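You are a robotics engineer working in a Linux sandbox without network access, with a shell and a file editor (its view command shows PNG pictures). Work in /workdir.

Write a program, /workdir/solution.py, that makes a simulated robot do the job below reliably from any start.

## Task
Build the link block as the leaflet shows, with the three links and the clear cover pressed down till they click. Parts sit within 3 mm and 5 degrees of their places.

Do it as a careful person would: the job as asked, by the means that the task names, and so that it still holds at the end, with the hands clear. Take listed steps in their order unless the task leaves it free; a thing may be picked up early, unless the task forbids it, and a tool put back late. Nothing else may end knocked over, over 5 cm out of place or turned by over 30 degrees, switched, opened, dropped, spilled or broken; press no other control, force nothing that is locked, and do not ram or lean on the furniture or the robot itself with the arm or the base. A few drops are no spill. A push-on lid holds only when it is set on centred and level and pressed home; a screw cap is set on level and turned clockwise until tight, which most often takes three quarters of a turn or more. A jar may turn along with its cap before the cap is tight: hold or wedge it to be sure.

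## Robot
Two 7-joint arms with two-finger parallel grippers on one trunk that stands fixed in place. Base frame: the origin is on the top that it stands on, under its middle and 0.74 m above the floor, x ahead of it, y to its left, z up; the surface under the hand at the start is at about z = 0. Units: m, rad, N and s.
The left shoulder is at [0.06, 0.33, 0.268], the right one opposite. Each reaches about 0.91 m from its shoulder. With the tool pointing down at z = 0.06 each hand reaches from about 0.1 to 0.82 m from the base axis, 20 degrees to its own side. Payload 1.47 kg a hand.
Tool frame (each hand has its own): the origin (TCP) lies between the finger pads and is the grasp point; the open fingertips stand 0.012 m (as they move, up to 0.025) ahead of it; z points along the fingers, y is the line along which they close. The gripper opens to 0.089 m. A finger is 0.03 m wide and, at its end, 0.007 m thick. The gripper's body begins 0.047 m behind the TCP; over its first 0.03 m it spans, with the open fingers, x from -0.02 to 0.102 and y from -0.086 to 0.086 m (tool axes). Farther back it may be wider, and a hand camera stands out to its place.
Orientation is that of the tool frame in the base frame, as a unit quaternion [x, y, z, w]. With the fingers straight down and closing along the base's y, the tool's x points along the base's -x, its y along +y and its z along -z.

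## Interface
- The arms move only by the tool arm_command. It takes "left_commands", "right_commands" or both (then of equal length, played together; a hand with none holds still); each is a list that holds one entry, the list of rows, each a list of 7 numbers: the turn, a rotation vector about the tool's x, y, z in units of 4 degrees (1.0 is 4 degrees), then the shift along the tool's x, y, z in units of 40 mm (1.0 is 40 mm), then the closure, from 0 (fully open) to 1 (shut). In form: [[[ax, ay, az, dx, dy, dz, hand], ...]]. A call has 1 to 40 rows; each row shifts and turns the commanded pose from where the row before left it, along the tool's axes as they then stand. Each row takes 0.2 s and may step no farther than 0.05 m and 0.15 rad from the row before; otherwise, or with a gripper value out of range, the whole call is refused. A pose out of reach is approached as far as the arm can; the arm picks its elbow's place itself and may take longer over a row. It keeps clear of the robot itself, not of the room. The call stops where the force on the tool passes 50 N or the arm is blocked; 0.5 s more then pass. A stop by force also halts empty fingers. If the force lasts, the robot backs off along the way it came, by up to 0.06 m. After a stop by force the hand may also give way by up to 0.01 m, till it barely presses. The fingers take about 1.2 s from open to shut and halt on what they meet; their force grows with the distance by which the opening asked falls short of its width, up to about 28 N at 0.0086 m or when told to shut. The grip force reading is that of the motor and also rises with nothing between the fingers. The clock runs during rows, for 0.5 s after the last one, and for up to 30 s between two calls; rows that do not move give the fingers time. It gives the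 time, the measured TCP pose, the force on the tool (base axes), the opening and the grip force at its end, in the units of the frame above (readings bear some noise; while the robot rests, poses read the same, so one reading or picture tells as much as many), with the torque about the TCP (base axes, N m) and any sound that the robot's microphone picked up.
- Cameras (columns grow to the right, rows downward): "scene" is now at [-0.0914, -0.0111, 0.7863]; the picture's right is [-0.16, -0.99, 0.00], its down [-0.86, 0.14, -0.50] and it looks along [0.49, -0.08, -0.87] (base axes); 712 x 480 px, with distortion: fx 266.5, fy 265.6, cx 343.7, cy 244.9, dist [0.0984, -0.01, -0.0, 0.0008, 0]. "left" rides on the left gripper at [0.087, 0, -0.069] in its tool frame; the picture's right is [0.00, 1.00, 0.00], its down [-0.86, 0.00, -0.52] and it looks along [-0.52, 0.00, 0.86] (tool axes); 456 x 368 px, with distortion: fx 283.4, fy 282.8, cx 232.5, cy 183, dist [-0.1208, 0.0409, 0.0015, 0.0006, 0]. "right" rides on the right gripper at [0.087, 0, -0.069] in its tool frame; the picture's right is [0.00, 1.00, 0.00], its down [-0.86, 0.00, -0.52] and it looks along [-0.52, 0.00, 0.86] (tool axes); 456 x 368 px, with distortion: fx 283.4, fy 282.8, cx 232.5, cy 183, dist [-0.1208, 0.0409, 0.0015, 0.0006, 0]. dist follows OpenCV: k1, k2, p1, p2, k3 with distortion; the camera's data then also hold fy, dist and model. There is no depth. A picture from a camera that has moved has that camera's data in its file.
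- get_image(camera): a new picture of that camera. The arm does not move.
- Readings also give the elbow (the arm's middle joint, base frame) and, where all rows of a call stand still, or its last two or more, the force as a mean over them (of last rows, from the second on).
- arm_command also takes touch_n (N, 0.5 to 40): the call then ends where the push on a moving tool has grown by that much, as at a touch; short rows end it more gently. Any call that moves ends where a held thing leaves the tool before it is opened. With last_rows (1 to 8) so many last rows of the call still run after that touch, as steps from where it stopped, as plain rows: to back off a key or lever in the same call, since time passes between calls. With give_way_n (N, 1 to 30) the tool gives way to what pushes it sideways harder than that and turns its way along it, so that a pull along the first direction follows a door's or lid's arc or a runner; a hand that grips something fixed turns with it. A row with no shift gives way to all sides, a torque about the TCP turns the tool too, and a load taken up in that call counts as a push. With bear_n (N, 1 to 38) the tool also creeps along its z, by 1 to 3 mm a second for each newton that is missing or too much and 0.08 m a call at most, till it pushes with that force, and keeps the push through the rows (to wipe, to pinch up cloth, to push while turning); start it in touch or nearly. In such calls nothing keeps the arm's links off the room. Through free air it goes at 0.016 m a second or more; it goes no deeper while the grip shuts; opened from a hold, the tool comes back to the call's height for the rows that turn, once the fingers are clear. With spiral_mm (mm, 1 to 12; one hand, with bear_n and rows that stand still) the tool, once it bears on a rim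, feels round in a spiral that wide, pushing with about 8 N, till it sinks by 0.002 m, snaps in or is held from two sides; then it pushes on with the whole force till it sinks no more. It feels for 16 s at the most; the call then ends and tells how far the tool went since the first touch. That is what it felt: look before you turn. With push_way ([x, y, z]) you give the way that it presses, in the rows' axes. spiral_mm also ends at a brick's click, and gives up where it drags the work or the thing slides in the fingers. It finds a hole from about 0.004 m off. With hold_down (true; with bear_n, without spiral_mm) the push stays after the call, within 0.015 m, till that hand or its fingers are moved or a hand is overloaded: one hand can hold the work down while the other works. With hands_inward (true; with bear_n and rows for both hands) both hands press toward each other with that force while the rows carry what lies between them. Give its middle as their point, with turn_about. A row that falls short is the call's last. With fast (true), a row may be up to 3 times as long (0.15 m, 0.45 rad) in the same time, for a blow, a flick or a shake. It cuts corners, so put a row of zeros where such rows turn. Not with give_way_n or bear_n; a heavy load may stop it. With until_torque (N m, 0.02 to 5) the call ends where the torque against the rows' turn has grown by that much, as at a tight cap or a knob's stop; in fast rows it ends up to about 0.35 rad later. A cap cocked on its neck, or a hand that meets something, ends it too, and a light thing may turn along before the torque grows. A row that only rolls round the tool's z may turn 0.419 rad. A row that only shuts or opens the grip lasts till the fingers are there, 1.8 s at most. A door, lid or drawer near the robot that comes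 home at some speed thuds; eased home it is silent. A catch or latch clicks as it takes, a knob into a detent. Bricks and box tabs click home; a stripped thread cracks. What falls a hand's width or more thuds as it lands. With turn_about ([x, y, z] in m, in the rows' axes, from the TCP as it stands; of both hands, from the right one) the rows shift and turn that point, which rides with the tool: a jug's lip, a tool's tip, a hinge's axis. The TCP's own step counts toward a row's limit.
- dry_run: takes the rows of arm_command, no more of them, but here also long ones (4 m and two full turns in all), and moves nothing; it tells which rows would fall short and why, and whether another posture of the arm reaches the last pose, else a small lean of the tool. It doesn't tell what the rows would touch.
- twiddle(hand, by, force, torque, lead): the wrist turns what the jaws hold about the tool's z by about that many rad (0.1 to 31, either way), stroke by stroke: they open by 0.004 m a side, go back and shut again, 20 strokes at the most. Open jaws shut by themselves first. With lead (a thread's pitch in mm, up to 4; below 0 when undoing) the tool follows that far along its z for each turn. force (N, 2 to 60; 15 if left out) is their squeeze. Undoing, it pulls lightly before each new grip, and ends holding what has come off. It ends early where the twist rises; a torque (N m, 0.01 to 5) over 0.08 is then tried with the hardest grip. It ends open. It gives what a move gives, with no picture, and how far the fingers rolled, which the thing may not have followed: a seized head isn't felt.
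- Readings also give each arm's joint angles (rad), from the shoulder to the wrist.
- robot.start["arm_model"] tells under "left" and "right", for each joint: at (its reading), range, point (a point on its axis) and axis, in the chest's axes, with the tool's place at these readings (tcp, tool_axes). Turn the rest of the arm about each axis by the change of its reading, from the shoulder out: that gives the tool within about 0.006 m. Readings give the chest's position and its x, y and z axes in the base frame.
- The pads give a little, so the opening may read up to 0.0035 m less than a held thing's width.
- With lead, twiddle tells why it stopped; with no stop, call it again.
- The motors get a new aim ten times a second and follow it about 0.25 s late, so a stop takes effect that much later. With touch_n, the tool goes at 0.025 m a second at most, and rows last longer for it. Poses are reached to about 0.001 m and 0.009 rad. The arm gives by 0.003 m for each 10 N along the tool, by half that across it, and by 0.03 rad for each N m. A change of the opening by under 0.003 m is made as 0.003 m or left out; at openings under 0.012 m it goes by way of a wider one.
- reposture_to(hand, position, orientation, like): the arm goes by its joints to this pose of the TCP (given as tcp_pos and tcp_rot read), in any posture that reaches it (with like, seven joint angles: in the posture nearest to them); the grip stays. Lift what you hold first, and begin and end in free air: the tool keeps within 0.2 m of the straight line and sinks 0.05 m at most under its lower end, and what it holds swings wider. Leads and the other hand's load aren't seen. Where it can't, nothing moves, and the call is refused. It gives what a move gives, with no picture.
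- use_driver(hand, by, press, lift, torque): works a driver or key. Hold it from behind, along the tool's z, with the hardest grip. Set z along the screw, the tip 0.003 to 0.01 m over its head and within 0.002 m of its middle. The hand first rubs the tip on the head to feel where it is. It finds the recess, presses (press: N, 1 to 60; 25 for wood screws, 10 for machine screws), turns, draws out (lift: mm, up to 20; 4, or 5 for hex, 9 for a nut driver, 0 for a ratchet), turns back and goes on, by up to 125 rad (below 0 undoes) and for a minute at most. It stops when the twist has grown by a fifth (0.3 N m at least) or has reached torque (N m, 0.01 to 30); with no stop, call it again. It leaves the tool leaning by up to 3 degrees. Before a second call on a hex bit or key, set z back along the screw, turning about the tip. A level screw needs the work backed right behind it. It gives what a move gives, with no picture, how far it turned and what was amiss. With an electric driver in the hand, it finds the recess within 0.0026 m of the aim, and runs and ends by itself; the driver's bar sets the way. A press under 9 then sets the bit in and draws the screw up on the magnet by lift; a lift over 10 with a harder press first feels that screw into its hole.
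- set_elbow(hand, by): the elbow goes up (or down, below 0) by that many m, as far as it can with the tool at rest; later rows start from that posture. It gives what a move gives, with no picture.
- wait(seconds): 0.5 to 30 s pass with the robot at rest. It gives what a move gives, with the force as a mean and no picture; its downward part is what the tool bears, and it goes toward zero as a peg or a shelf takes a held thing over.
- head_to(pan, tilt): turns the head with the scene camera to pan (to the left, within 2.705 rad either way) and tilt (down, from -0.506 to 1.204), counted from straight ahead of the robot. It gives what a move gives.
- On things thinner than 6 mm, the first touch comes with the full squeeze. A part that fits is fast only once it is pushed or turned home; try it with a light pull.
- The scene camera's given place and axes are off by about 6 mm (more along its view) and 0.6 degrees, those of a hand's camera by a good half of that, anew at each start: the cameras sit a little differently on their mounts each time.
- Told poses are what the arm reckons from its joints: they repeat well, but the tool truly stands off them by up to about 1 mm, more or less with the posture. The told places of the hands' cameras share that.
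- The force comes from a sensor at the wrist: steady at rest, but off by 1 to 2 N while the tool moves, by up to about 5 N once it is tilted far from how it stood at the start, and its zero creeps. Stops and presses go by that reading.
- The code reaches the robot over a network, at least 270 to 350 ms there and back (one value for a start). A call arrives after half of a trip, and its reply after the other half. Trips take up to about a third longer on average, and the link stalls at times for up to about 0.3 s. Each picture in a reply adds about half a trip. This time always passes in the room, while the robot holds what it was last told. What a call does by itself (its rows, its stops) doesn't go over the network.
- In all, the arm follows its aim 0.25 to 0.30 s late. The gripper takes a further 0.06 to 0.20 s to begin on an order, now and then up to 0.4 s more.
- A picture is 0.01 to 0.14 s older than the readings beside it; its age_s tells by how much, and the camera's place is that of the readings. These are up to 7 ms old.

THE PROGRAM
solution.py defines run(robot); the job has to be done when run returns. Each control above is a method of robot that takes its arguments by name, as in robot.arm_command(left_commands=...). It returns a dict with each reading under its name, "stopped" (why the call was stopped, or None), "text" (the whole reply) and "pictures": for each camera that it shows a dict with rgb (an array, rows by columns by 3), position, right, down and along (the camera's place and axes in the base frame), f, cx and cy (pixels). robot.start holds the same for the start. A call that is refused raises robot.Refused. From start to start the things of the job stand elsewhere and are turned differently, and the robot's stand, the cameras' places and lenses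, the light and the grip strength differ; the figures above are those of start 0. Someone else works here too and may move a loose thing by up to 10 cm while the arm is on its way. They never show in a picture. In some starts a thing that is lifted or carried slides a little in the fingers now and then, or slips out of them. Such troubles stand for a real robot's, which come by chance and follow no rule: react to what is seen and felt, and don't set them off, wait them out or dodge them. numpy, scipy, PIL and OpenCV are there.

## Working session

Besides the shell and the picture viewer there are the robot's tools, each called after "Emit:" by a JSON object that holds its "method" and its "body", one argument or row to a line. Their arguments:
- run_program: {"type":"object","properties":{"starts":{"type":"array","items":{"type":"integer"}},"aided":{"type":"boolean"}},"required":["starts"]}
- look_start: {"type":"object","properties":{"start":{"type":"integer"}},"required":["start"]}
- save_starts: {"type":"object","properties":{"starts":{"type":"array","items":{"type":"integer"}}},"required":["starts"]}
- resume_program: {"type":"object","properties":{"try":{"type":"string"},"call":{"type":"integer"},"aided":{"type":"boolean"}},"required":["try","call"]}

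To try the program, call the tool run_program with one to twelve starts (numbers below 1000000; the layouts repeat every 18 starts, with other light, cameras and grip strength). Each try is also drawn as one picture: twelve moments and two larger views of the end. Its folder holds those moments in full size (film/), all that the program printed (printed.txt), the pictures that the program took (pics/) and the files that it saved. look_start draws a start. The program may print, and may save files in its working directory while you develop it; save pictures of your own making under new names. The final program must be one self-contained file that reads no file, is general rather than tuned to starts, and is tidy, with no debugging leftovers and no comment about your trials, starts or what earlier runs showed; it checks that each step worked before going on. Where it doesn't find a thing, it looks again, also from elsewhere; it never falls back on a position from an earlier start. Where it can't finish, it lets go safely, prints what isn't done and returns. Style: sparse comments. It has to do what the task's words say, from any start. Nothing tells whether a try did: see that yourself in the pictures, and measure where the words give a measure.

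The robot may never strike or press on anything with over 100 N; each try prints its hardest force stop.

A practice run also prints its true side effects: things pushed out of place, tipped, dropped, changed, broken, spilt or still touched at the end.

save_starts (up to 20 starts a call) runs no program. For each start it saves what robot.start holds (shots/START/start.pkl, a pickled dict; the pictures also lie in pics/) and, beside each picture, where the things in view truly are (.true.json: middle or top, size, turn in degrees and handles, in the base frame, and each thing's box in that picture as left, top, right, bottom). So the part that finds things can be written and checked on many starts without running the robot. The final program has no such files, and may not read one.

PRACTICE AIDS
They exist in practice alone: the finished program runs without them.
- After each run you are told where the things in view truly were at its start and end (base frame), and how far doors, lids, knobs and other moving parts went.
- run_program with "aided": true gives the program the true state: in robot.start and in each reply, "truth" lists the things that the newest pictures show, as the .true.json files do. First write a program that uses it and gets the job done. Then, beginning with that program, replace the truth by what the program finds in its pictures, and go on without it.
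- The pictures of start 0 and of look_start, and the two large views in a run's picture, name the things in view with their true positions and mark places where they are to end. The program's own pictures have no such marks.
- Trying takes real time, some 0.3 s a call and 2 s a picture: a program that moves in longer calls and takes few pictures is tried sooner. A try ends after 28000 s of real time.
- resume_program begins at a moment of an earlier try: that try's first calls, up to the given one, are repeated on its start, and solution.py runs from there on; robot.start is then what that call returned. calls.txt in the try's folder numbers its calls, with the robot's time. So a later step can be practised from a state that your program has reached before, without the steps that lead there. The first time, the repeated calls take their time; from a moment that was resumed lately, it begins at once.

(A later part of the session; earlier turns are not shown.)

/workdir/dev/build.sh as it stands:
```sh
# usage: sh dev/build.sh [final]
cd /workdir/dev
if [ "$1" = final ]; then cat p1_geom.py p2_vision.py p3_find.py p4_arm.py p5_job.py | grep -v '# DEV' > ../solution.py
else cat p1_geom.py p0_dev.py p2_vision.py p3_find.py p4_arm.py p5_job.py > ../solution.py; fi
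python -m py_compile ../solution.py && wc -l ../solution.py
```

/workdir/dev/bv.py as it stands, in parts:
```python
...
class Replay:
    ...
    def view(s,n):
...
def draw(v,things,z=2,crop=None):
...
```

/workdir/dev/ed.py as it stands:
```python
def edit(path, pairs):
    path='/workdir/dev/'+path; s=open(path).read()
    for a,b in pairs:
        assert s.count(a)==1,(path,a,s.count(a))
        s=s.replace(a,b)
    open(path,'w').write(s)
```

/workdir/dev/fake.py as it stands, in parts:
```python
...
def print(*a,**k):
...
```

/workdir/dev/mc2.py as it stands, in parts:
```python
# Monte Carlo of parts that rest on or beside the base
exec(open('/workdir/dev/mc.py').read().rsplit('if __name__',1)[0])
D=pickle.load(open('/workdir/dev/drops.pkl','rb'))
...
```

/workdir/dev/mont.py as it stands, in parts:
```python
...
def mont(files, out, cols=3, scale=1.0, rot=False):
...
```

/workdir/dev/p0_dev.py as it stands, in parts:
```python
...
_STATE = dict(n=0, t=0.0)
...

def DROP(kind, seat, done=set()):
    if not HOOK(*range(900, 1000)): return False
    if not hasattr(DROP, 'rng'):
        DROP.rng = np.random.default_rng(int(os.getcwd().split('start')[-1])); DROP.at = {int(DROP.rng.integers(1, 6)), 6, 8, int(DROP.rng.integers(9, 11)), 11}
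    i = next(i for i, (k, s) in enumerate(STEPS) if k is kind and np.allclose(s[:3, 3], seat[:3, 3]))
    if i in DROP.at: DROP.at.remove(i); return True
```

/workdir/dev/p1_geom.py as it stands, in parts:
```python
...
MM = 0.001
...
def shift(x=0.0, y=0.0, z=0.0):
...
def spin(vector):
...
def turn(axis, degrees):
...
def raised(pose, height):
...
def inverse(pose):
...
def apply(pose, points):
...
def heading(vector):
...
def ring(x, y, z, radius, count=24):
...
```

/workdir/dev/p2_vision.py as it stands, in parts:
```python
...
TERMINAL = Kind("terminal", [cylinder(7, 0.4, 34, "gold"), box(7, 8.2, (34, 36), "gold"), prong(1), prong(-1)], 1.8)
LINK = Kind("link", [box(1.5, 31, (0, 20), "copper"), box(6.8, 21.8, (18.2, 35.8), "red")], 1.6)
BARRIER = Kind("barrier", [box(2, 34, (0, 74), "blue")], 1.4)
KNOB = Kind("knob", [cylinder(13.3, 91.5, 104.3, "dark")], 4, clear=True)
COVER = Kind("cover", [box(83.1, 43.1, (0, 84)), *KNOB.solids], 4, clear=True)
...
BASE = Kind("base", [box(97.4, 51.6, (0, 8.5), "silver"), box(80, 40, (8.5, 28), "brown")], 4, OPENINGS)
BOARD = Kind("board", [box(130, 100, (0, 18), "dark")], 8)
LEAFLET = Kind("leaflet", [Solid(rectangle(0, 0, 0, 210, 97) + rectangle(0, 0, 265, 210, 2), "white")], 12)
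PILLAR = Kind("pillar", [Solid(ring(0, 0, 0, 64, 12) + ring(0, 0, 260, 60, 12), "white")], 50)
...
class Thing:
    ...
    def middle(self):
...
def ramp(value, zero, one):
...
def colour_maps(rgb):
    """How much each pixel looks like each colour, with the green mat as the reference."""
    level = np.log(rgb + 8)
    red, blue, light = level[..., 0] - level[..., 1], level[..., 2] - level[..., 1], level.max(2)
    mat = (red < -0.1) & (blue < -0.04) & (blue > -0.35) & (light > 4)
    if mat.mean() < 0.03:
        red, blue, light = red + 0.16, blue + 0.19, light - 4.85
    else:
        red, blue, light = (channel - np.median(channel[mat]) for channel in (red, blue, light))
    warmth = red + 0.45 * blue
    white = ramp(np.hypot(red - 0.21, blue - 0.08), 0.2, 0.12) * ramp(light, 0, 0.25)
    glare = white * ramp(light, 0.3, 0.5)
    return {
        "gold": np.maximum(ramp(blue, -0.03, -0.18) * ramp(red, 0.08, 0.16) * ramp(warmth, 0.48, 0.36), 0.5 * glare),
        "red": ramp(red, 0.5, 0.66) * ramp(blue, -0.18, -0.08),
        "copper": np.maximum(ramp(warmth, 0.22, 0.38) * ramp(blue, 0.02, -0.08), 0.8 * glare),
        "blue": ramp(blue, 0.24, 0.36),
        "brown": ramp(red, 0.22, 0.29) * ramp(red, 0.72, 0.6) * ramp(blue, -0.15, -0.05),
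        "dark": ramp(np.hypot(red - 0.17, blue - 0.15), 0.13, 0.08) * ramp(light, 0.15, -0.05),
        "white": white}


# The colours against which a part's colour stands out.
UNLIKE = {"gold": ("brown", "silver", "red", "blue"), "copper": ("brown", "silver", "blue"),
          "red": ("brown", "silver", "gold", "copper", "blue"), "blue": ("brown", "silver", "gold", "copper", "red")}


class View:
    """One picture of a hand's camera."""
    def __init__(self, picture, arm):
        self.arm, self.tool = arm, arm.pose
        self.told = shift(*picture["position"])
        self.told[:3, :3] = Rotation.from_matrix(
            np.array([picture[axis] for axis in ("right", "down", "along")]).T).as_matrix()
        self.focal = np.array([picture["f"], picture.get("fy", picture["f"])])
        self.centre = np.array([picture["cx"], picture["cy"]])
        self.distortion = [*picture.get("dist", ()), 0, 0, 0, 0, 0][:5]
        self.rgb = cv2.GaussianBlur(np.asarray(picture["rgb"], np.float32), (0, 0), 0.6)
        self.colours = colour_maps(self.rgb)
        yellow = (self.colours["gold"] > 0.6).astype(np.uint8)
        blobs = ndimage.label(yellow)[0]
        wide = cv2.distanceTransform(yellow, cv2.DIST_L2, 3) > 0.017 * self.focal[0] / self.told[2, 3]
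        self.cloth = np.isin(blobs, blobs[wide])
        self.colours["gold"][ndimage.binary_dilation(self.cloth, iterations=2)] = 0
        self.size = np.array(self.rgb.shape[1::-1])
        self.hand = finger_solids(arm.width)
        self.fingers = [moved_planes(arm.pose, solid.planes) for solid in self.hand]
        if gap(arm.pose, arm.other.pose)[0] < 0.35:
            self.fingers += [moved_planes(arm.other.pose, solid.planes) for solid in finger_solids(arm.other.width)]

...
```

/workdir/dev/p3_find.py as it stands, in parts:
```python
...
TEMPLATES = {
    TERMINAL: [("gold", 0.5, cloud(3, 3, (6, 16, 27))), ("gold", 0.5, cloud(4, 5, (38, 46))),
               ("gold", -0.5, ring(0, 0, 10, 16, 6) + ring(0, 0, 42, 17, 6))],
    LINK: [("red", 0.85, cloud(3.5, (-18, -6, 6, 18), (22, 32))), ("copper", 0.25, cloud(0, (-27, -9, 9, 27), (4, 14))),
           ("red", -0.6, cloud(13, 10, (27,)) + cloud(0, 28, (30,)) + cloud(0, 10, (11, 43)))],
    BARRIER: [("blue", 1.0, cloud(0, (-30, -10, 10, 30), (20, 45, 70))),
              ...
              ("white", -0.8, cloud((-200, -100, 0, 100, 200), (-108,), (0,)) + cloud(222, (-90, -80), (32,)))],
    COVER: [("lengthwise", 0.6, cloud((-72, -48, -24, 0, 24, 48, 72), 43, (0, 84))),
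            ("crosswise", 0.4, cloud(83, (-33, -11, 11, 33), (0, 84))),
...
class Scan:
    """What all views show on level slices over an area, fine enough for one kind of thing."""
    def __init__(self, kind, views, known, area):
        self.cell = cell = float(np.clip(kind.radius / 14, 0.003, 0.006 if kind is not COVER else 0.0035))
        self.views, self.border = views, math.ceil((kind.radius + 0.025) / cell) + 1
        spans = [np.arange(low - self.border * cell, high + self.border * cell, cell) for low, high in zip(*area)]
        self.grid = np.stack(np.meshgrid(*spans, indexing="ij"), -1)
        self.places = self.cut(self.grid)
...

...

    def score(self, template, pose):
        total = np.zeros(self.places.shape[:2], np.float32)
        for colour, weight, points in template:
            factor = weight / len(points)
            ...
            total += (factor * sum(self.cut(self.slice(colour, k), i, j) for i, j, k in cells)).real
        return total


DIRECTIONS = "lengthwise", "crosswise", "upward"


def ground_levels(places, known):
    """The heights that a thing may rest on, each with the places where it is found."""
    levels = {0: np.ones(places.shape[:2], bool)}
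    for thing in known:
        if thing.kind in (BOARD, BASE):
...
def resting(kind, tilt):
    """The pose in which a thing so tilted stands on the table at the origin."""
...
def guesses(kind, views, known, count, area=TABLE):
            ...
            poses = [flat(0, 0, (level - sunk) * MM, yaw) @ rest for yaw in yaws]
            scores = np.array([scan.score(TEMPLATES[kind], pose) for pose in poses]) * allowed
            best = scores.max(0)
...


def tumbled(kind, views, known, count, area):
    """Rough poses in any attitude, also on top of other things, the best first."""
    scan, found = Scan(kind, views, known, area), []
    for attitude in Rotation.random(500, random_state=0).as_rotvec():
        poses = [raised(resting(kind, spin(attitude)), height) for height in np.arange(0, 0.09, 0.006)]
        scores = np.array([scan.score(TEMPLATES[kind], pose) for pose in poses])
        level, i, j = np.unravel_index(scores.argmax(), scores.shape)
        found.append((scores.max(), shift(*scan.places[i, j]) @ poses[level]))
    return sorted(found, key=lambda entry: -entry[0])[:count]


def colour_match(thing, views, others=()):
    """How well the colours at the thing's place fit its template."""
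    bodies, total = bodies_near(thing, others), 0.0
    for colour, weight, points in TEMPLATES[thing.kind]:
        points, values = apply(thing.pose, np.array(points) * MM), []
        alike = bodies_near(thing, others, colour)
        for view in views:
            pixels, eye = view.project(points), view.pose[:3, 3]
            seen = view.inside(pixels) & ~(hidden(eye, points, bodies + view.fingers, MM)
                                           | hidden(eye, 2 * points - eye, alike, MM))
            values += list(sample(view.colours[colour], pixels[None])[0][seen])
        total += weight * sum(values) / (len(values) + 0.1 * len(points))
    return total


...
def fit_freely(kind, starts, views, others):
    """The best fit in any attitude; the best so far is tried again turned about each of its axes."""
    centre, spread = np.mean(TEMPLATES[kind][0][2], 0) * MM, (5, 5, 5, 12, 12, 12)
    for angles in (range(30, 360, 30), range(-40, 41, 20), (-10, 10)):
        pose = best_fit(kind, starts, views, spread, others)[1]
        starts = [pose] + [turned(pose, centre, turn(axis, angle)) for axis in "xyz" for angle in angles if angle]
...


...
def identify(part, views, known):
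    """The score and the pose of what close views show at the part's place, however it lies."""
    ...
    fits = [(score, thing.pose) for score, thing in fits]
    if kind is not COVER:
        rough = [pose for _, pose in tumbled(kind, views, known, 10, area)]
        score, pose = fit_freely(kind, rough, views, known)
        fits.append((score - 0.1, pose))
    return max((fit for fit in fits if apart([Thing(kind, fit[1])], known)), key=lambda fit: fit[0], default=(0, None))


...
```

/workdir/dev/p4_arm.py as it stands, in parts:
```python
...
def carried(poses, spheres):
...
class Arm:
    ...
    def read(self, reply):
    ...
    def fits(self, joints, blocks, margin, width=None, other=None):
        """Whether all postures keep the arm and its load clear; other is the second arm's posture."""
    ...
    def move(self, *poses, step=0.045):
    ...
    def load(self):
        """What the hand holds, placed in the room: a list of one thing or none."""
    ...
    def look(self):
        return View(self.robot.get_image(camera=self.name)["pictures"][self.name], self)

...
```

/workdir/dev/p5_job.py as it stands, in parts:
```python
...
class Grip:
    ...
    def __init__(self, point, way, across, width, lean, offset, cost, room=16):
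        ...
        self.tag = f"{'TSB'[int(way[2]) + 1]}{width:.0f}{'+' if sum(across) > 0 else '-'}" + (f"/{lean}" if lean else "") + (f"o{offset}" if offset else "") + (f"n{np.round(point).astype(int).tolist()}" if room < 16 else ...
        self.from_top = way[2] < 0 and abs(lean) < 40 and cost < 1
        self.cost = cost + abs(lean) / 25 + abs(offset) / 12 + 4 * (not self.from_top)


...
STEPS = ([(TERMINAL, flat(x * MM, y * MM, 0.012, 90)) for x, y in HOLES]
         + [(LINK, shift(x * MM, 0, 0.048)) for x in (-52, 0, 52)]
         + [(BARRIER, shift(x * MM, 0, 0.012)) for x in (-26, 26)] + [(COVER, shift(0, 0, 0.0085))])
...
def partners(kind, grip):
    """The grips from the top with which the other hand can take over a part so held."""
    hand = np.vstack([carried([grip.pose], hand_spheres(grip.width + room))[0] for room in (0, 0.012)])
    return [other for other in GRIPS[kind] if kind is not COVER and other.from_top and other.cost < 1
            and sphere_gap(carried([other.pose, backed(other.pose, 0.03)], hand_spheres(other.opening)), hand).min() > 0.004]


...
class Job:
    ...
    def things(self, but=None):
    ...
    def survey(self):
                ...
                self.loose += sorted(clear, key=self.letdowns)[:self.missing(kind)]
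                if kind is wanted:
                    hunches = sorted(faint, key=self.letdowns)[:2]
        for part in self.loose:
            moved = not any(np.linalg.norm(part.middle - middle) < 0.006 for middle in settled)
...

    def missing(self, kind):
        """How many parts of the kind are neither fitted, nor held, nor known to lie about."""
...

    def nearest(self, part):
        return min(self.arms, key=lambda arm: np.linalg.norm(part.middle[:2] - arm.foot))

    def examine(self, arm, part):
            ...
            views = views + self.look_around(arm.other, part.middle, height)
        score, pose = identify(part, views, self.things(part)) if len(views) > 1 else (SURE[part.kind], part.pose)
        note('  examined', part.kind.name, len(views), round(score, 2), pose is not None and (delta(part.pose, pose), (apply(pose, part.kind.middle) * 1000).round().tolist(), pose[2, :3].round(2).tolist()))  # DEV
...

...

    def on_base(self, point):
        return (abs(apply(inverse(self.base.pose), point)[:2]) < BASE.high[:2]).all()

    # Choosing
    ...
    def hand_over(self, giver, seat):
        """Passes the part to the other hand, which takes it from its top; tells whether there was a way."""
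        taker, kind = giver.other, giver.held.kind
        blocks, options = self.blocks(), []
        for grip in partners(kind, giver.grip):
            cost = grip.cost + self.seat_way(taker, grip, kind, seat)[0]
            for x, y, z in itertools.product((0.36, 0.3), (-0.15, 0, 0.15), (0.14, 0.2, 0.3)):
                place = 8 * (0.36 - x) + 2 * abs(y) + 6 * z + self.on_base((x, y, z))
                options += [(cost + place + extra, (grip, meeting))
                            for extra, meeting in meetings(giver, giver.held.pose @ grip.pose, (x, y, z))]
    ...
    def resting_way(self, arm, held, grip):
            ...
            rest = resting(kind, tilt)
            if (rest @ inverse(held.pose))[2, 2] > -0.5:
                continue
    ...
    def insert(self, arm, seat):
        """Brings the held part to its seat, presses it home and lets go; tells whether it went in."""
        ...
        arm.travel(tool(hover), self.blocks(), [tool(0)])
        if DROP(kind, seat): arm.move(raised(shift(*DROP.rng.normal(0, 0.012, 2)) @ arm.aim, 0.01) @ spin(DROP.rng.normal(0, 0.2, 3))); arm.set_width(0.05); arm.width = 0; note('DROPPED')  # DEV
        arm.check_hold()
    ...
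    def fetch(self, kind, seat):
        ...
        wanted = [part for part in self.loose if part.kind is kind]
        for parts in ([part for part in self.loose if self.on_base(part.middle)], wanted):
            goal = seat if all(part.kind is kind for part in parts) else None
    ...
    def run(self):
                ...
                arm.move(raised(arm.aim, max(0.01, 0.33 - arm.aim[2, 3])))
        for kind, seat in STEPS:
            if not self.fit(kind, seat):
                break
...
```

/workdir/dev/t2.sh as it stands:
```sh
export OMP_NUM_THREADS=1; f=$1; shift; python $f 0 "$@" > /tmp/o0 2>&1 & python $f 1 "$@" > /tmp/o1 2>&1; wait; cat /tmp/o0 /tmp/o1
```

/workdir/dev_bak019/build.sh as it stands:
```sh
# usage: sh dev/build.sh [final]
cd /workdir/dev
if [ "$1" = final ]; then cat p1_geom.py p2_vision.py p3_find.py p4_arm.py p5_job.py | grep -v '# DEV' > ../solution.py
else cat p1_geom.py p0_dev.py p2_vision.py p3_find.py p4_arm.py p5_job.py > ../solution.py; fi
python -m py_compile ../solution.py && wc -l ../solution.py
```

```bash
cd /workdir && cat > /tmp/e1.py <<'EOF'
import sys; sys.path.insert(0,'/workdir/dev')
from ed import edit
edit('p5_job.py',[
('''        self.from_top = way[2] < 0 and abs(lean) < 40 and cost < 1
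''','''        self.narrow = room < 16
        self.from_top = way[2] < 0 and abs(lean) < 40 and not self.narrow
'''),
('''    hand = np.vstack([carried([grip.pose]''','''    if kind is COVER or grip.narrow:
        return []
    hand = np.vstack([carried([grip.pose]'''),
('''if kind is not COVER and other.from_top and other.cost < 1''','''if other.from_top and other.cost < 1'''),
('''        taker, kind = giver.other, giver.held.kind
''','''        taker, kind = giver.other, giver.held.kind
        giver.misses += 1
'''),
])
EOF
python /tmp/e1.py && sh dev/build.sh; time sh dev/t2.sh dev/mc2.py "range(200)" "[2,4,5,6,7,8,9,10]" > /tmp/mc.txt; grep -c ^OK /tmp/mc.txt; grep -v ^OK /tmp/mc.txt | cut -c1-170; grep -c drag /tmp/mc.txt; sh dev/t2.sh dev/mc2.py "range(30)" "[11]" | cut -c1-150
```

```text
1915 ../solution.py
194
FAIL 64 L9 k10 barrier mid [57, -59, 19] up [-0.9, 0.5, 0.0] cpu 3 room room room 
FAIL 84 L11 k8 link mid [-30, -19, 45] up [0.4, -0.0, 0.9] cpu 4 room room room 
FAIL 104 L12 k9 barrier mid [29, -13, 61] up [0.5, -0.0, -0.9] cpu 32 bL:S68-n[-2, 0, 38] 
FAIL 35 L1 k5 terminal mid [11, 10, 36] up [-0.0, -1.0, 0.0] cpu 1 room room room 
FAIL 101 L5 k10 barrier mid [57, -59, 19] up [-0.9, 0.5, 0.0] cpu 3 room room room 
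FAIL 125 L8 k9 barrier mid [-18, -13, 63] up [-0.4, -0.0, 0.9] cpu 11 bR:S68-n[2, 0, 36] 
5
OK   0 L15 k11 cover mid [-13, 2, 80] up [0.0, 0.0, 1.0] cpu 0 cR:T27- 
OK   2 L15 k11 cover mid [-3, -5, 80] up [0.0, 0.0, 1.0] cpu 0 cR:T27- 
OK   4 L13 k11 cover mid [-3, 99, 64] up [-0.0, -0.4, 0.9] cpu 0 cR:T27- 
OK   6 L8 k11 cover mid [-20, 6, 79] up [0.1, -0.1, 1.0] cpu 0 cR:T27+ 
OK   8 L12 k11 cover mid [10, 2, 80] up [-0.0, -0.0, 1.0] cpu 0 cR:T27+ 
OK   10 L13 k11 cover mid [-3, 99, 64] up [-0.0, -0.4, 0.9] cpu 0 cR:T27+ 
OK   12 L11 k11 cover mid [-12, 126, 43] up [0.0, -1.0, -0.0] cpu 21 drag cR:B2+/-35 cR:T27-/-45 cR:T27- 
OK   14 L2 k11 cover mid [-30, -23, 107] up [0.2, 0.5, 0.9] cpu 0 cR:T27+ 
OK   16 L9 k11 cover mid [16, -133, 43] up [-0.0, 1.0, -0.0] cpu 8 cR:B2+/55 cR:T27-/45 cR:T27+ 
OK   18 L16 k11 cover mid [-49, 36, 106] up [0.4, -0.5, 0.8] cpu 0 cR:T27+ 
OK   20 L16 k11 cover mid [-3, -5, 80] up [0.0, 0.0, 1.0] cpu 0 cR:T27+ 
OK   22 L13 k11 cover mid [20, -122, 43] up [-0.0, 1.0, -0.0] cpu 2 cR:T27+/-45 cR:T27+ 
OK   24 L6 k11 cover mid [10, 2, 80] up [-0.0, -0.0, 1.0] cpu 0 cL:T27+ 
OK   26 L15 k11 cover mid [-11, -2, 80] up [0.0, 0.0, 1.0] cpu 0 cR:T27- 
OK   28 L11 k11 cover mid [-30, -23, 107] up [0.2, 0.5, 0.9] cpu 3 cR:T27+/45 cR:T27- 
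OK   1 L8 k11 cover mid [-11, -2, 80] up [0.0, 0.0, 1.0] cpu 0 cR:T27+ 
OK   3 L3 k11 cover mid [47, 45, 100] up [-0.7, -0.1, 0.7] cpu 0 cR:T27+ 
OK   5 L12 k11 cover mid [47, 45, 100] up [-0.7, -0.1, 0.7] cpu 0 cR:T27+ 
OK   7 L17 k11 cover mid [-13, 2, 80] up [0.0, 0.0, 1.0] cpu 0 cR:T27+ 
OK   9 L7 k11 cover mid [-50, 10, 95] up [0.5, -0.1, 0.9] cpu 0 cL:T27+ 
OK   11 L2 k11 cover mid [6, 2, 80] up [-0.0, -0.0, 1.0] cpu 0 cL:T27+ 
OK   13 L16 k11 cover mid [-30, -23, 107] up [0.2, 0.5, 0.9] cpu 0 cR:T27+ 
OK   15 L16 k11 cover mid [-65, 5, 95] up [0.5, 0.1, 0.8] cpu 0 cR:T27+ 
OK   17 L13 k11 cover mid [-30, -23, 107] up [0.2, 0.5, 0.9] cpu 0 cR:T27- 
OK   19 L10 k11 cover mid [-49, 36, 106] up [0.4, -0.5, 0.8] cpu 0 cL:T27+ 
OK   21 L5 k11 cover mid [-48, -11, 111] up [0.4, 0.3, 0.8] cpu 0 cR:T27+ 
OK   23 L0 k11 cover mid [-65, 5, 95] up [0.5, 0.1, 0.8] cpu 0 cR:T27+ 
OK   25 L9 k11 cover mid [2, -36, 111] up [0.1, 0.5, 0.9] cpu 0 cR:T27+ 
OK   27 L0 k11 cover mid [-8, 25, 110] up [0.2, -0.4, 0.9] cpu 0 cR:T27- 
OK   29 L4 k11 cover mid [-11, -2, 80] up [0.0, 0.0, 1.0] cpu 0 cL:T27+ 
real	4m56.476s
user	8m9.851s
sys	0m1.469s
```

```bash
cd /workdir && sed 's#dev/mc.py#dev/mc2.py#' dev/t_mc.py > dev/t_mc2.py && python dev/t_mc2.py 104 "[2,4,5,6,7,8,9,10]" | cut -c1-220 | head; python dev/t_mc2.py 125 "[2,4,5,6,7,8,9,10]" | cut -c1-220| head
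```

```text
104 L12 k9 barrier mid [29, -13, 61] up [0.5, -0.0, -0.9]
barrier: there is no free spot for the barrier
barrier: there is no free spot for the barrier
barrier: there is no free spot for the barrier
barrier: there is no free spot for the barrier
barrier: there is no free spot for the barrier
barrier: there is no free spot for the barrier
barrier: there is no free spot for the barrier
barrier: there is no free spot for the barrier
barrier: there is no free spot for the barrier
125 L8 k9 barrier mid [-18, -13, 63] up [-0.4, -0.0, 0.9]
barrier: there is no free spot for the barrier
barrier: there is no free spot for the barrier
barrier: there is no free spot for the barrier
barrier: there is no free spot for the barrier
barrier: there is no free spot for the barrier
barrier: there is no free spot for the barrier
barrier: there is no free spot for the barrier
barrier: there is no free spot for the barrier
barrier: there is no free spot for the barrier
```

```bash
cd /workdir && cat > /tmp/e1.py <<'EOF'
import sys; sys.path.insert(0,'/workdir/dev')
from ed import edit
edit('p5_job.py',[
('''            if (rest @ inverse(held.pose))[2, 2] > -0.5:''','''            if (rest @ inverse(held.pose))[2, 2] > (-0.45 if arm.held else -0.55):'''),
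('''                place = 8 * (0.36 - x) + 2 * abs(y) + 6 * z + self.on_base((x, y, z))
''','''                place = 8 * (0.36 - x) + 2 * abs(y) + 6 * z + 2 * ramp(self.off_base((x, y, z)), 0.08, 0)
'''),
('''    def on_base(self, point):
        return (abs(apply(inverse(self.base.pose), point)[:2]) < BASE.high[:2]).all()
''','''    def off_base(self, point):
        """How far the point lies beside the base; below 0 if it is over it."""
        return (abs(apply(inverse(self.base.pose), point)[:2]) - BASE.high[:2]).max()
'''),
('''if self.on_base(part.middle)]''','''if self.off_base(part.middle) < 0]'''),
('''                if kind is wanted:
                    hunches = sorted(faint, key=self.letdowns)[:2]
''','''                if kind is wanted and self.missing(kind) > 0:
                    area = self.base.middle[:2] - 0.1, self.base.middle[:2] + 0.1
                    faint[1:1] = [Thing(kind, pose) for _, pose in tumbled(kind, views, self.things(), 1, area)]
                    hunches = sorted(faint, key=self.letdowns)[:3]
'''),
('''        if DROP(kind, seat): arm.move(raised(shift(*DROP.rng.normal(0, 0.012, 2)) @ arm.aim, 0.01) @ spin(DROP.rng.normal(0, 0.2, 3)));''',
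 '''        if DROP(kind, seat): arm.move(raised(shift(*DROP.rng.normal(0, DROP.sigma, 2)) @ arm.aim, 0.01) @ spin(DROP.rng.normal(0, 0.15, 3)));'''),
('''        for kind, seat in STEPS:
            if not self.fit''','''        self.fitted = STEPS[:CFG.get('fitted', 0)]  # DEV
        for kind, seat in STEPS[len(self.fitted):]:
            if not self.fit'''),
('''        score, pose = identify(part''','''        DUMP(part, views, self)  # DEV
        score, pose = identify(part'''),
('''        return View(self.robot.get_image(camera=self.name)["pictures"][self.name], self)''' if 0 else '''    def nearest(self, part):''','''    def nearest(self, part):'''),
])
edit('p2_vision.py',[('''        self.arm, self.tool = arm, arm.pose
''','''        self.arm, self.tool = arm, arm.pose
        self.n = _STATE['n']  # DEV
''')])
s=open('/workdir/dev/p0_dev.py').read()
s=s[:s.index('def DROP')]+'''CFG = eval(open('/workdir/dev/cfg.py').read()) if '/runs/' in os.getcwd() else {}
def DROP(kind, seat):
    if not CFG.get('drops'): return False
    if not hasattr(DROP, 'rng'):
        DROP.rng = np.random.default_rng([int(x) for x in re.findall(r'\\d+', os.getcwd())]); DROP.at = list(CFG['drops']); DROP.sigma = CFG.get('sigma', 0.012)
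    i = next(i for i, (k, s) in enumerate(STEPS) if k is kind and np.allclose(s[:3, 3], seat[:3, 3]))
    if i in DROP.at: DROP.at.remove(i); return True
def DUMP(part, views, job):
    if '/runs/' in os.getcwd():
        with open('exam.pkl', 'ab') as f: pickle.dump(dict(n=_STATE['n'], kind=part.kind.name, pose=part.pose, views=[v.n for v in views], known=[(t.kind.name, t.pose) for t in job.things(part)], fitted=len(job.fitted), base=job.base.pose), f)
'''
open('/workdir/dev/p0_dev.py','w').write(s)
EOF
python /tmp/e1.py && echo "dict(fitted=11, drops=[11,11,11,11,11], sigma=0.015)" > dev/cfg.py && sh dev/build.sh; grep -n "seated\|take cover\|examined cover" runs/018_start82/notes.txt | tail -5 | cut -c1-150;  grep -n "seated\|take cover\|examined cover" runs/018_start75/notes.txt | tail -5 | cut -c1-150
```

```text
1925 ../solution.py
131:326/729 take cover right B2+/35 [ 441. -313.   62.]
136:344/768   examined cover 3 1.42 ('(0.2 1.7 0.2|0.2 -0.2 -0.3)', [358.0, -268.0, 62.0], [0.0, 1.0, 0.0])
137:344/768 take cover right T27-/45 [ 358. -268.   62.]
145:364/816   examined cover 3 1.29 ('(0.9 -1.7 1.5|-0.0 -0.5 0.5)', [358.0, -270.0, 71.0], [0.01, -0.0, 1.0])
146:364/816 take cover right T27+ [ 358. -270.   71.]
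137:362/827 take cover right B2+/35 [ 448. -298.   54.]
142:381/869   examined cover 3 1.26 ('(0.6 0.5 0.3|0.1 -0.1 0.3)', [281.0, -371.0, 62.0], [-0.0, 1.0, 0.0])
143:381/869 take cover right T27+/-45 [ 281. -371.   62.]
151:401/909   examined cover 3 1.27 ('(0.5 -1.3 1.3|-0.5 0.0 -0.5)', [281.0, -372.0, 71.0], [0.0, 0.01, 1.0])
152:401/909 take cover right T27- [ 281. -372.   71.]
```

Emit:
{"method": "resume_program", "body": {
  "try": "runs/018_start82",
  "call": 363
}}

```text
start 82: the program ran to its end; ended at 2206 s after 467 calls; force stops 0; side effects: none; picture: runs/020_start82/film.png
truly, at the start (base frame, m): link block base middle [0.347, 0.018, 0.014], turned -49.0 degrees; large fork terminal middle [0.437, 0.159, 0.025], turned 2.0 degrees; large fork terminal middle [0.218, 0.263, 0.025], turned 35.0 degrees; large fork terminal middle [0.316, 0.3, 0.029], turned 109.0 degrees; large fork terminal middle [0.316, 0.225, 0.029], turned -132.0 degrees; blue barrier middle [0.315, -0.213, 0.041], turned -101.0 degrees; blue barrier middle [0.298, -0.302, 0.041], turned -101.0 degrees; copper link middle [0.419, 0.452, 0.007], turned 88.0 degrees; copper link middle [0.254, 0.166, 0.018], turned -95.0 degrees; copper link middle [0.386, 0.225, 0.022], turned -90.0 degrees; clear cover middle [0.442, -0.314, 0.062], turned 143.0 degrees; link block leaflet middle [0.612, 0.024, 0.133], turned -87.0 degrees; black parts board middle [0.357, -0.268, 0.009], turned -101.0 degrees; black parts board middle [0.33, 0.3, 0.009], turned -90.0 degrees
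truly, at the end (base frame, m): link block base middle [0.347, 0.018, 0.014], turned -49.0 degrees; large fork terminal middle [0.296, 0.043, 0.037], turned -140.0 degrees; large fork terminal middle [0.363, 0.032, 0.037], turned 41.0 degrees; large fork terminal middle [0.364, -0.036, 0.037], turned 42.0 degrees; large fork terminal middle [0.33, 0.004, 0.037], turned -139.0 degrees; large fork terminal middle [0.397, -0.007, 0.037], turned 41.0 degrees; large fork terminal middle [0.329, 0.072, 0.037], turned -141.0 degrees; blue barrier middle [0.331, 0.041, 0.052], turned 131.0 degrees; blue barrier middle [0.295, -0.304, 0.041], turned -101.0 degrees; copper link middle [0.347, 0.018, 0.067], turned -49.0 degrees; copper link middle [0.383, -0.019, 0.066], turned -49.0 degrees; copper link middle [0.385, 0.224, 0.022], turned -90.0 degrees; clear cover middle [0.354, 0.025, 0.07], turned -49.0 degrees; duster middle [0.321, -0.534, 0.016], its own corners [[0.385, -0.604, 0.001], [0.421, -0.527, 0.009], [0.233, -0.489, 0.001], [0.259, -0.626, 0.001]], 28% lying open; black parts board middle [0.329, 0.3, 0.009], turned -90.0 degrees; black parts board middle [0.354, -0.27, 0.009], turned -101.0 degrees
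cover: the cover has left the fingers
cover: the cover has left the fingers
cover: no cover is seen that can be taken
cover: no cover is seen that can be taken
cover: no cover is seen that can be taken
cover: no cover is seen that can be taken
cover: no cover is seen that can be taken
cover: no cover is seen that can be taken
cover: no cover is seen that can be taken
cover: no cover is seen that can be taken
Not fitted: cover
```

View /workdir/runs/020_start82/film.png

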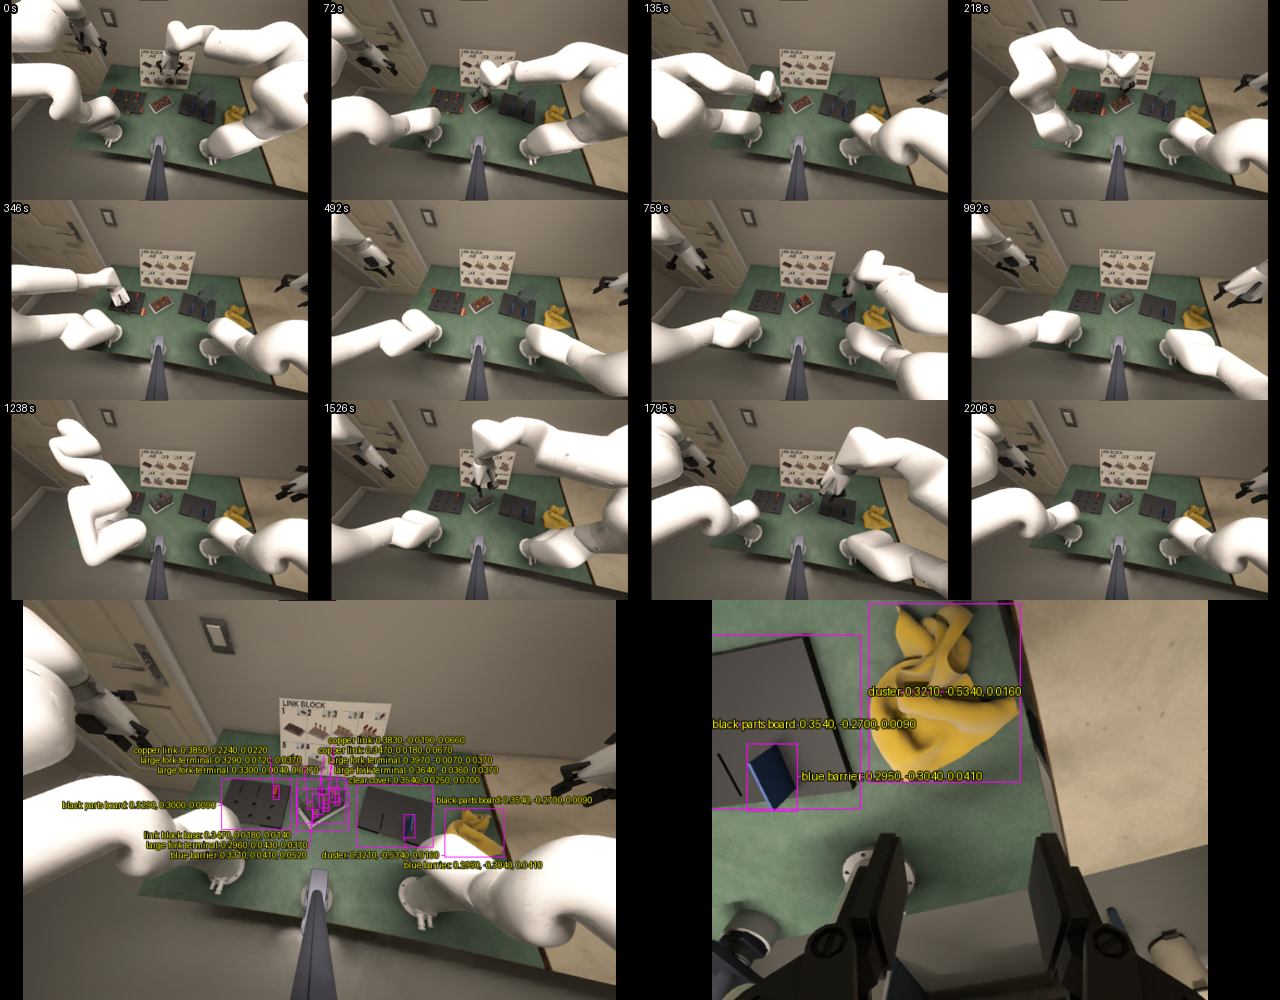

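```bash
cd /workdir && grep -v "  base" runs/020_start82/notes.txt | cut -c1-170 | head -40
```

```text
32/885 calibrated right [-1.2  3.1  0.3] [0.14, 0.0, -0.04] 3 0.59
40/907 calibrated left [-2.1  0.2  2.4] [0.15, -0.05, 0.27] 3 0.59
40/907 label -0.89
40/907 survey [('c?', np.float64(1.43), [340.0, -293.0, 71.0], 0)]
47/934   examined cover 3 1.38 ('(0.0 0.6 -0.2|0.2 -0.4 -0.1)', [339.0, -293.0, 71.0], [-0.0, -0.0, 1.0])
47/934 take cover right T27- [ 339. -293.   71.]
50/941   part (-0.0 -0.4 0.0|-0.3 0.2 0.1) 1.32
53/947   grip w 26.8 (0.4 0.1 -0.3|0.1 -0.3 0.0) [-1.4  0.2 -0.5]
57/954 DROPPED
57/954 TROUBLE the cover has left the fingers
82/1007 survey []
88/1037   examined cover 3 0.81 ('(-17.3 8.5 32.9|-86.8 33.1 -20.8)', [297.0, -389.0, 42.0], [-0.04, 0.15, -0.99])
95/1057   examined cover 3 1.34 ('(-39.2 -35.8 -65.3|-61.1 94.5 -5.2)', [346.0, 16.0, 81.0], [0.0, -0.0, 1.0])
95/1057 take cover left T27+ [346.  16.  81.]
98/1068   part (-0.0 -0.2 0.0|-0.0 0.1 0.1) 1.32
101/1074   grip w 27.1 (0.0 -0.3 0.6|-0.3 0.3 -0.0) [-0.6  0.9  0.4]
106/1081 DROPPED
106/1081 TROUBLE the cover has left the fingers
131/1141 survey []
137/1172   examined cover 3 0.59 ('(44.1 -6.8 39.1|-15.3 -84.8 -1.3)', [299.0, -212.0, 61.0], [0.0, -1.0, 0.07])
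144/1191   examined cover 3 0.91 ('(-47.3 -40.4 44.2|-93.8 -86.8 -126.3)', [331.0, 6.0, 70.0], [-0.0, 0.24, -0.97])
151/1211   examined cover 3 0.83 ('(65.5 -4.5 23.9|1.4 88.7 -0.8)', [411.0, 291.0, 33.0], [-0.02, 0.02, -1.0])
151/1211 TROUBLE no cover is seen that can be taken
175/1271 survey []
182/1303   examined cover 3 0.72 ('(51.9 86.9 48.3|-64.8 -61.4 75.0)', [389.0, 253.0, 58.0], [-0.0, 0.15, -0.99])
189/1323   examined cover 3 0.69 ('(-6.2 -31.5 62.3|-164.9 65.4 -4.8)', [314.0, -386.0, 28.0], [-0.04, 0.05, -1.0])
196/1342   examined cover 3 0.99 ('(-41.2 -32.8 34.9|59.6 -65.8 3.5)', [363.0, 30.0, 54.0], [-0.05, 0.21, -0.98])
196/1342 TROUBLE no cover is seen that can be taken
221/1405 survey []
227/1441   examined cover 3 0.57 ('(-1.5 -4.6 13.5|-0.3 -9.1 0.5)', [349.0, -171.0, 76.0], [-0.16, 0.99, 0.02])
234/1463   examined cover 3 0.75 ('(4.4 2.2 5.1|-10.9 -2.2 0.1)', [343.0, 223.0, 74.0], [0.04, -0.19, 0.98])
241/1484   examined cover 3 0.75 ('(4.9 16.2 24.9|-95.0 39.6 -20.9)', [313.0, -388.0, 33.0], [-0.03, -0.02, -1.0])
241/1484 TROUBLE no cover is seen that can be taken
265/1545 survey []
271/1577   examined cover 3 0.62 ('(70.0 -20.0 19.4|34.5 163.7 1.2)', [286.0, -214.0, 69.0], [0.01, -0.98, -0.22])
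278/1596   examined cover 3 0.7 ('(14.2 1.4 19.6|-178.2 2.5 24.9)', [409.0, 298.0, 66.0], [-0.0, -0.96, -0.27])
284/1612   examined cover 3 0.94 ('(4.3 2.8 16.1|-92.9 -83.5 -129.2)', [384.0, 52.0, 41.0], [-0.02, 0.2, -0.98])
284/1612 TROUBLE no cover is seen that can be taken
309/1677 survey []
315/1714   examined cover 3 0.62 ('(-29.6 2.0 -2.7|2.3 1.4 -2.8)', [324.0, -347.0, 60.0], [0.03, 1.0, 0.04])
```

```bash
cd /workdir && cat > dev/t_ex.py <<'EOF'
exec(open('/workdir/dev/t_sv.py').read().rsplit('if __name__',1)[0])
KN={k.name:k for k in (TERMINAL,LINK,BARRIER,COVER,BASE,BOARD,LEAFLET,PILLAR)}
def exams(R):
    f=open(R.dir+'exam.pkl','rb'); out={}
    while True:
        try: e=pickle.load(f); out[e['n']]=e
        except EOFError: return out
def exam(R,n):
    e=exams(R)[n]
    return Thing(KN[e['kind']],e['pose']),[R.view(i) for i in e['views']],[Thing(KN[k],p) for k,p in e['known']]
def imgs(R,n,k): return sorted([i for i in range(n,0,-1) if R.C[i][0]=='get_image'][:k])
EOF
cat > /tmp/t.py <<'EOF'
exec(open('/workdir/dev/t_ex.py').read())
R=Replay('020_start82'); part,W,K=exam(R,144); W+=[R.view(i) for i in imgs(R,131,10)[:1]]; ims=[]
for v in W: ims+=[v.raw[::-1,::-1,::-1].copy()]
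for v in W: c=v.colours; ims+=[(np.dstack([c['dark']]*3)*255).astype(np.uint8)[::-1,::-1].copy()]
mont(ims,'/workdir/tmp/v.png',4,0.9)
EOF
python /tmp/t.py
```

```text
(no output)
```

View /workdir/tmp/v.png

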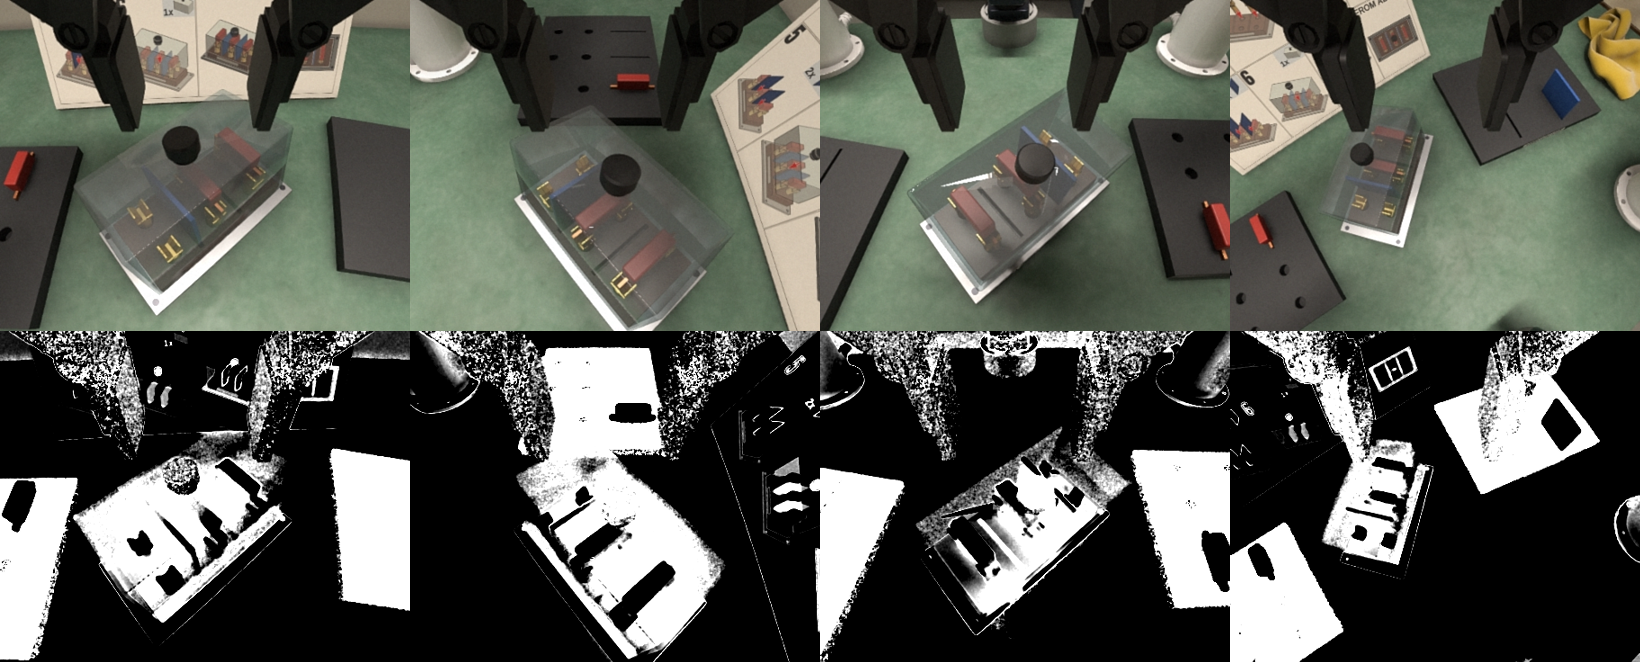

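```bash
cd /workdir && cat > /tmp/e1.py <<'EOF'
import sys; sys.path.insert(0,'/workdir/dev')
from ed import edit
edit('p2_vision.py',[
('''        "white": white}''','''        "black": ramp(light, -0.3, -1.2),
        "white": white}'''),
('''UNLIKE = {"gold": ("brown", "silver", "red", "blue"), "copper": ("brown", "silver", "blue"),
          "red": ("brown", "silver", "gold", "copper", "blue"), "blue": ("brown", "silver", "gold", "copper", "red")}
''','''UNLIKE = {"gold": ("brown", "silver", "red", "blue"), "copper": ("brown", "silver", "blue"),
          "red": ("brown", "silver", "gold", "copper", "blue"), "blue": ("brown", "silver", "gold", "copper", "red"),
          "black": ("brown", "silver", "gold", "copper", "red", "blue", "white")}
'''),
])
s=open('/workdir/dev/p3_find.py').read()
a=s.index('def tumbled('); b=s.index('def colour_match')
s=s[:a]+'''def tumbled(kind, views, known, count, area):
    """Rough poses in any attitude, also on top of other things, the best first."""
    if kind is COVER:
        return perched(views, known, count, area)
    scan, found = Scan(kind, views, known, area), []
    for attitude in Rotation.random(500, random_state=0).as_rotvec():
        rest = resting(kind, spin(attitude))
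        found.append(scan.best([raised(rest, height) for height in np.arange(0, 0.09, 0.006)]))
    return sorted(found, key=lambda entry: -entry[0])[:count]


def perched(views, known, count, area):
    """Rough poses of the cover with its knob up: the knob is found first, then the tilt about it."""
    centred = shift(*-KNOB.middle)
    scan = Scan(KNOB, views, known, (area[0] - 0.025, area[1] + 0.025))
    knob = apply(scan.best([raised(centred, height) for height in np.arange(0.09, 0.17, 0.003)])[1], KNOB.middle)
    scan = Scan(COVER, views, known, (knob[:2] - 0.0035, knob[:2] + 0.005))
    found = [scan.best([raised(spin((x, y, 0)) @ turn("z", yaw) @ centred, knob[2]) for yaw in range(0, 180, 5)])
             for x, y in itertools.product(np.arange(-0.88, 0.9, 0.08), repeat=2) if math.hypot(x, y) < 0.9]
    return sorted(found, key=lambda entry: -entry[0])[:count]


'''+s[b:]
open('/workdir/dev/p3_find.py','w').write(s)
edit('p3_find.py',[
('''    def score(self, template, pose):
        total = np.zeros(self.places.shape[:2], np.float32)
        for colour, weight, points in template:''','''    def score(self, pose):
        total = np.zeros(self.places.shape[:2], np.float32)
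        for colour, weight, points in self.template:'''),
('''        return total


DIRECTIONS''','''        return total

    def best(self, poses):
        """The score and the pose of the best among the poses, each tried at every place."""
        scores = np.array([self.score(pose) for pose in poses])
        index, i, j = np.unravel_index(scores.argmax(), scores.shape)
        return scores.max(), shift(*self.places[i, j]) @ poses[index]


DIRECTIONS'''),
('''scan.score(TEMPLATES[kind], pose) for pose in poses]) * allowed''','''scan.score(pose) for pose in poses]) * allowed'''),
('''        self.views, self.border = views, math.ceil((kind.radius + 0.025) / cell) + 1
''','''        self.template, self.views = TEMPLATES[kind], views
        self.border = math.ceil((kind.radius + 0.03) / cell) + 1
'''),
('''    COVER: [("lengthwise"''','''    KNOB: [("black", 1.0, ring(0, 0, 98, 9, 8)), ("black", -1.0, ring(0, 0, 98, 22, 12))],
    COVER: [("lengthwise"'''),
('''    if kind is not COVER:
        rough = [pose for _, pose in tumbled(kind, views, known, 10, area)]
        score, pose = fit_freely(kind, rough, views, known)
        fits.append((score - 0.1, pose))
''','''    score, pose = fit_freely(kind, [pose for _, pose in tumbled(kind, views, known, 10, area)], views, known)
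    fits.append((score - 0.1 * (kind is not COVER), pose))
'''),
('''    centre, spread = np.mean(TEMPLATES[kind][0][2], 0) * MM, (5, 5, 5, 12, 12, 12)
    for angles in (range(30, 360, 30), range(-40, 41, 20), (-10, 10)):
''','''    centre, spread = np.mean(TEMPLATES[KNOB if kind is COVER else kind][0][2], 0) * MM, (5, 5, 5, 12, 12, 12)
    for angles in [(-4, 4)] * 2 if kind is COVER else (range(30, 360, 30), range(-40, 41, 20), (-10, 10)):
'''),
])
EOF
python /tmp/e1.py && sh dev/build.sh && cat > /tmp/t.py <<'EOF'
exec(open('/workdir/dev/t_ex.py').read())
R=Replay('020_start82'); ims=[]
for n in [95,144,196,284,47][int(sys.argv[1])::2]:
    part,W,K=exam(R,n); t=time.time()
    P=perched(W,K,3,(part.middle[:2]-.035,part.middle[:2]+.035)); print(n,'%.0fs'%(time.time()-t),[(round(float(s),2),(apply(p,COVER.middle)*1000).round().tolist(),p[2,:3].round(2).tolist()) for s,p in P])
    s,p=identify(part,W,K); print('  ','%.0fs'%(time.time()-t),round(s,2),apply(p,COVER.middle)*1000,p[2,:3].round(2).tolist(),heading(p[:3,0]))
    if n==144:
        mont([draw(w,[Thing(COVER,p)]) for w in W],'/workdir/tmp/v.png',3,0.6)
        V=[R.view(i) for i in imgs(R,131,10)]; t=time.time(); P=perched(V,K,3,(np.array((.347,.018))-.1,np.array((.347,.018))+.1)); print('survey','%.0fs'%(time.time()-t),[(round(float(s),2),(apply(p,COVER.middle)*1000).round().tolist(),p[2,:3].round(2).tolist()) for s,p in P])
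EOF
sh dev/t2.sh /tmp/t.py
```

```text
1944 ../solution.py
95 2s [(0.2, [343.0, 13.0, 75.0], [0.03, 0.18, 0.98]), (0.19, [343.0, 14.0, 75.0], [0.09, 0.13, 0.99]), (0.18, [343.0, 13.0, 75.0], [-0.02, 0.11, 0.99])]
   11s 1.35 [346.4  16.2  81.2] [-0.0, -0.0, 1.0] 122.18042933882121
196 2s [(0.17, [353.0, 25.0, 66.0], [0.04, 0.17, 0.98]), (0.15, [350.0, 25.0, 66.0], [-0.02, 0.22, 0.97]), (0.15, [343.0, 22.0, 72.0], [0.12, 0.5, 0.86])]
   11s 1.39 [352.3  24.   69.8] [0.01, 0.19, 0.98] 130.64165106182418
47 2s [(0.35, [339.0, -293.0, 65.0], [0.08, 0.01, 1.0]), (0.34, [339.0, -289.0, 67.0], [0.02, -0.24, 0.97]), (0.33, [339.0, -293.0, 65.0], [-0.0, 0.0, 1.0])]
   6s 1.37 [ 339.2 -293.    71.1] [-0.0, -0.0, 1.0] 173.46559088429046
144 2s [(0.17, [346.0, 18.0, 69.0], [0.12, 0.5, 0.86]), (0.16, [352.0, 21.0, 63.0], [-0.02, 0.22, 0.97]), (0.16, [339.0, 25.0, 70.0], [0.22, 0.5, 0.84])]
   11s 1.46 [352.9  24.3  69.8] [0.01, 0.2, 0.98] 130.93224121580533
survey 3s [(0.17, [367.0, 28.0, 59.0], [-0.06, -0.06, 1.0]), (0.17, [346.0, 20.0, 64.0], [0.07, 0.44, 0.89]), (0.17, [349.0, 17.0, 64.0], [-0.08, 0.43, 0.9])]
284 2s [(0.16, [346.0, 21.0, 69.0], [0.12, 0.5, 0.86]), (0.16, [352.0, 21.0, 63.0], [-0.02, 0.22, 0.97]), (0.15, [342.0, 21.0, 68.0], [0.18, 0.45, 0.87])]
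   11s 1.51 [352.9  24.5  69.9] [0.01, 0.19, 0.98] 130.9161408101488
```

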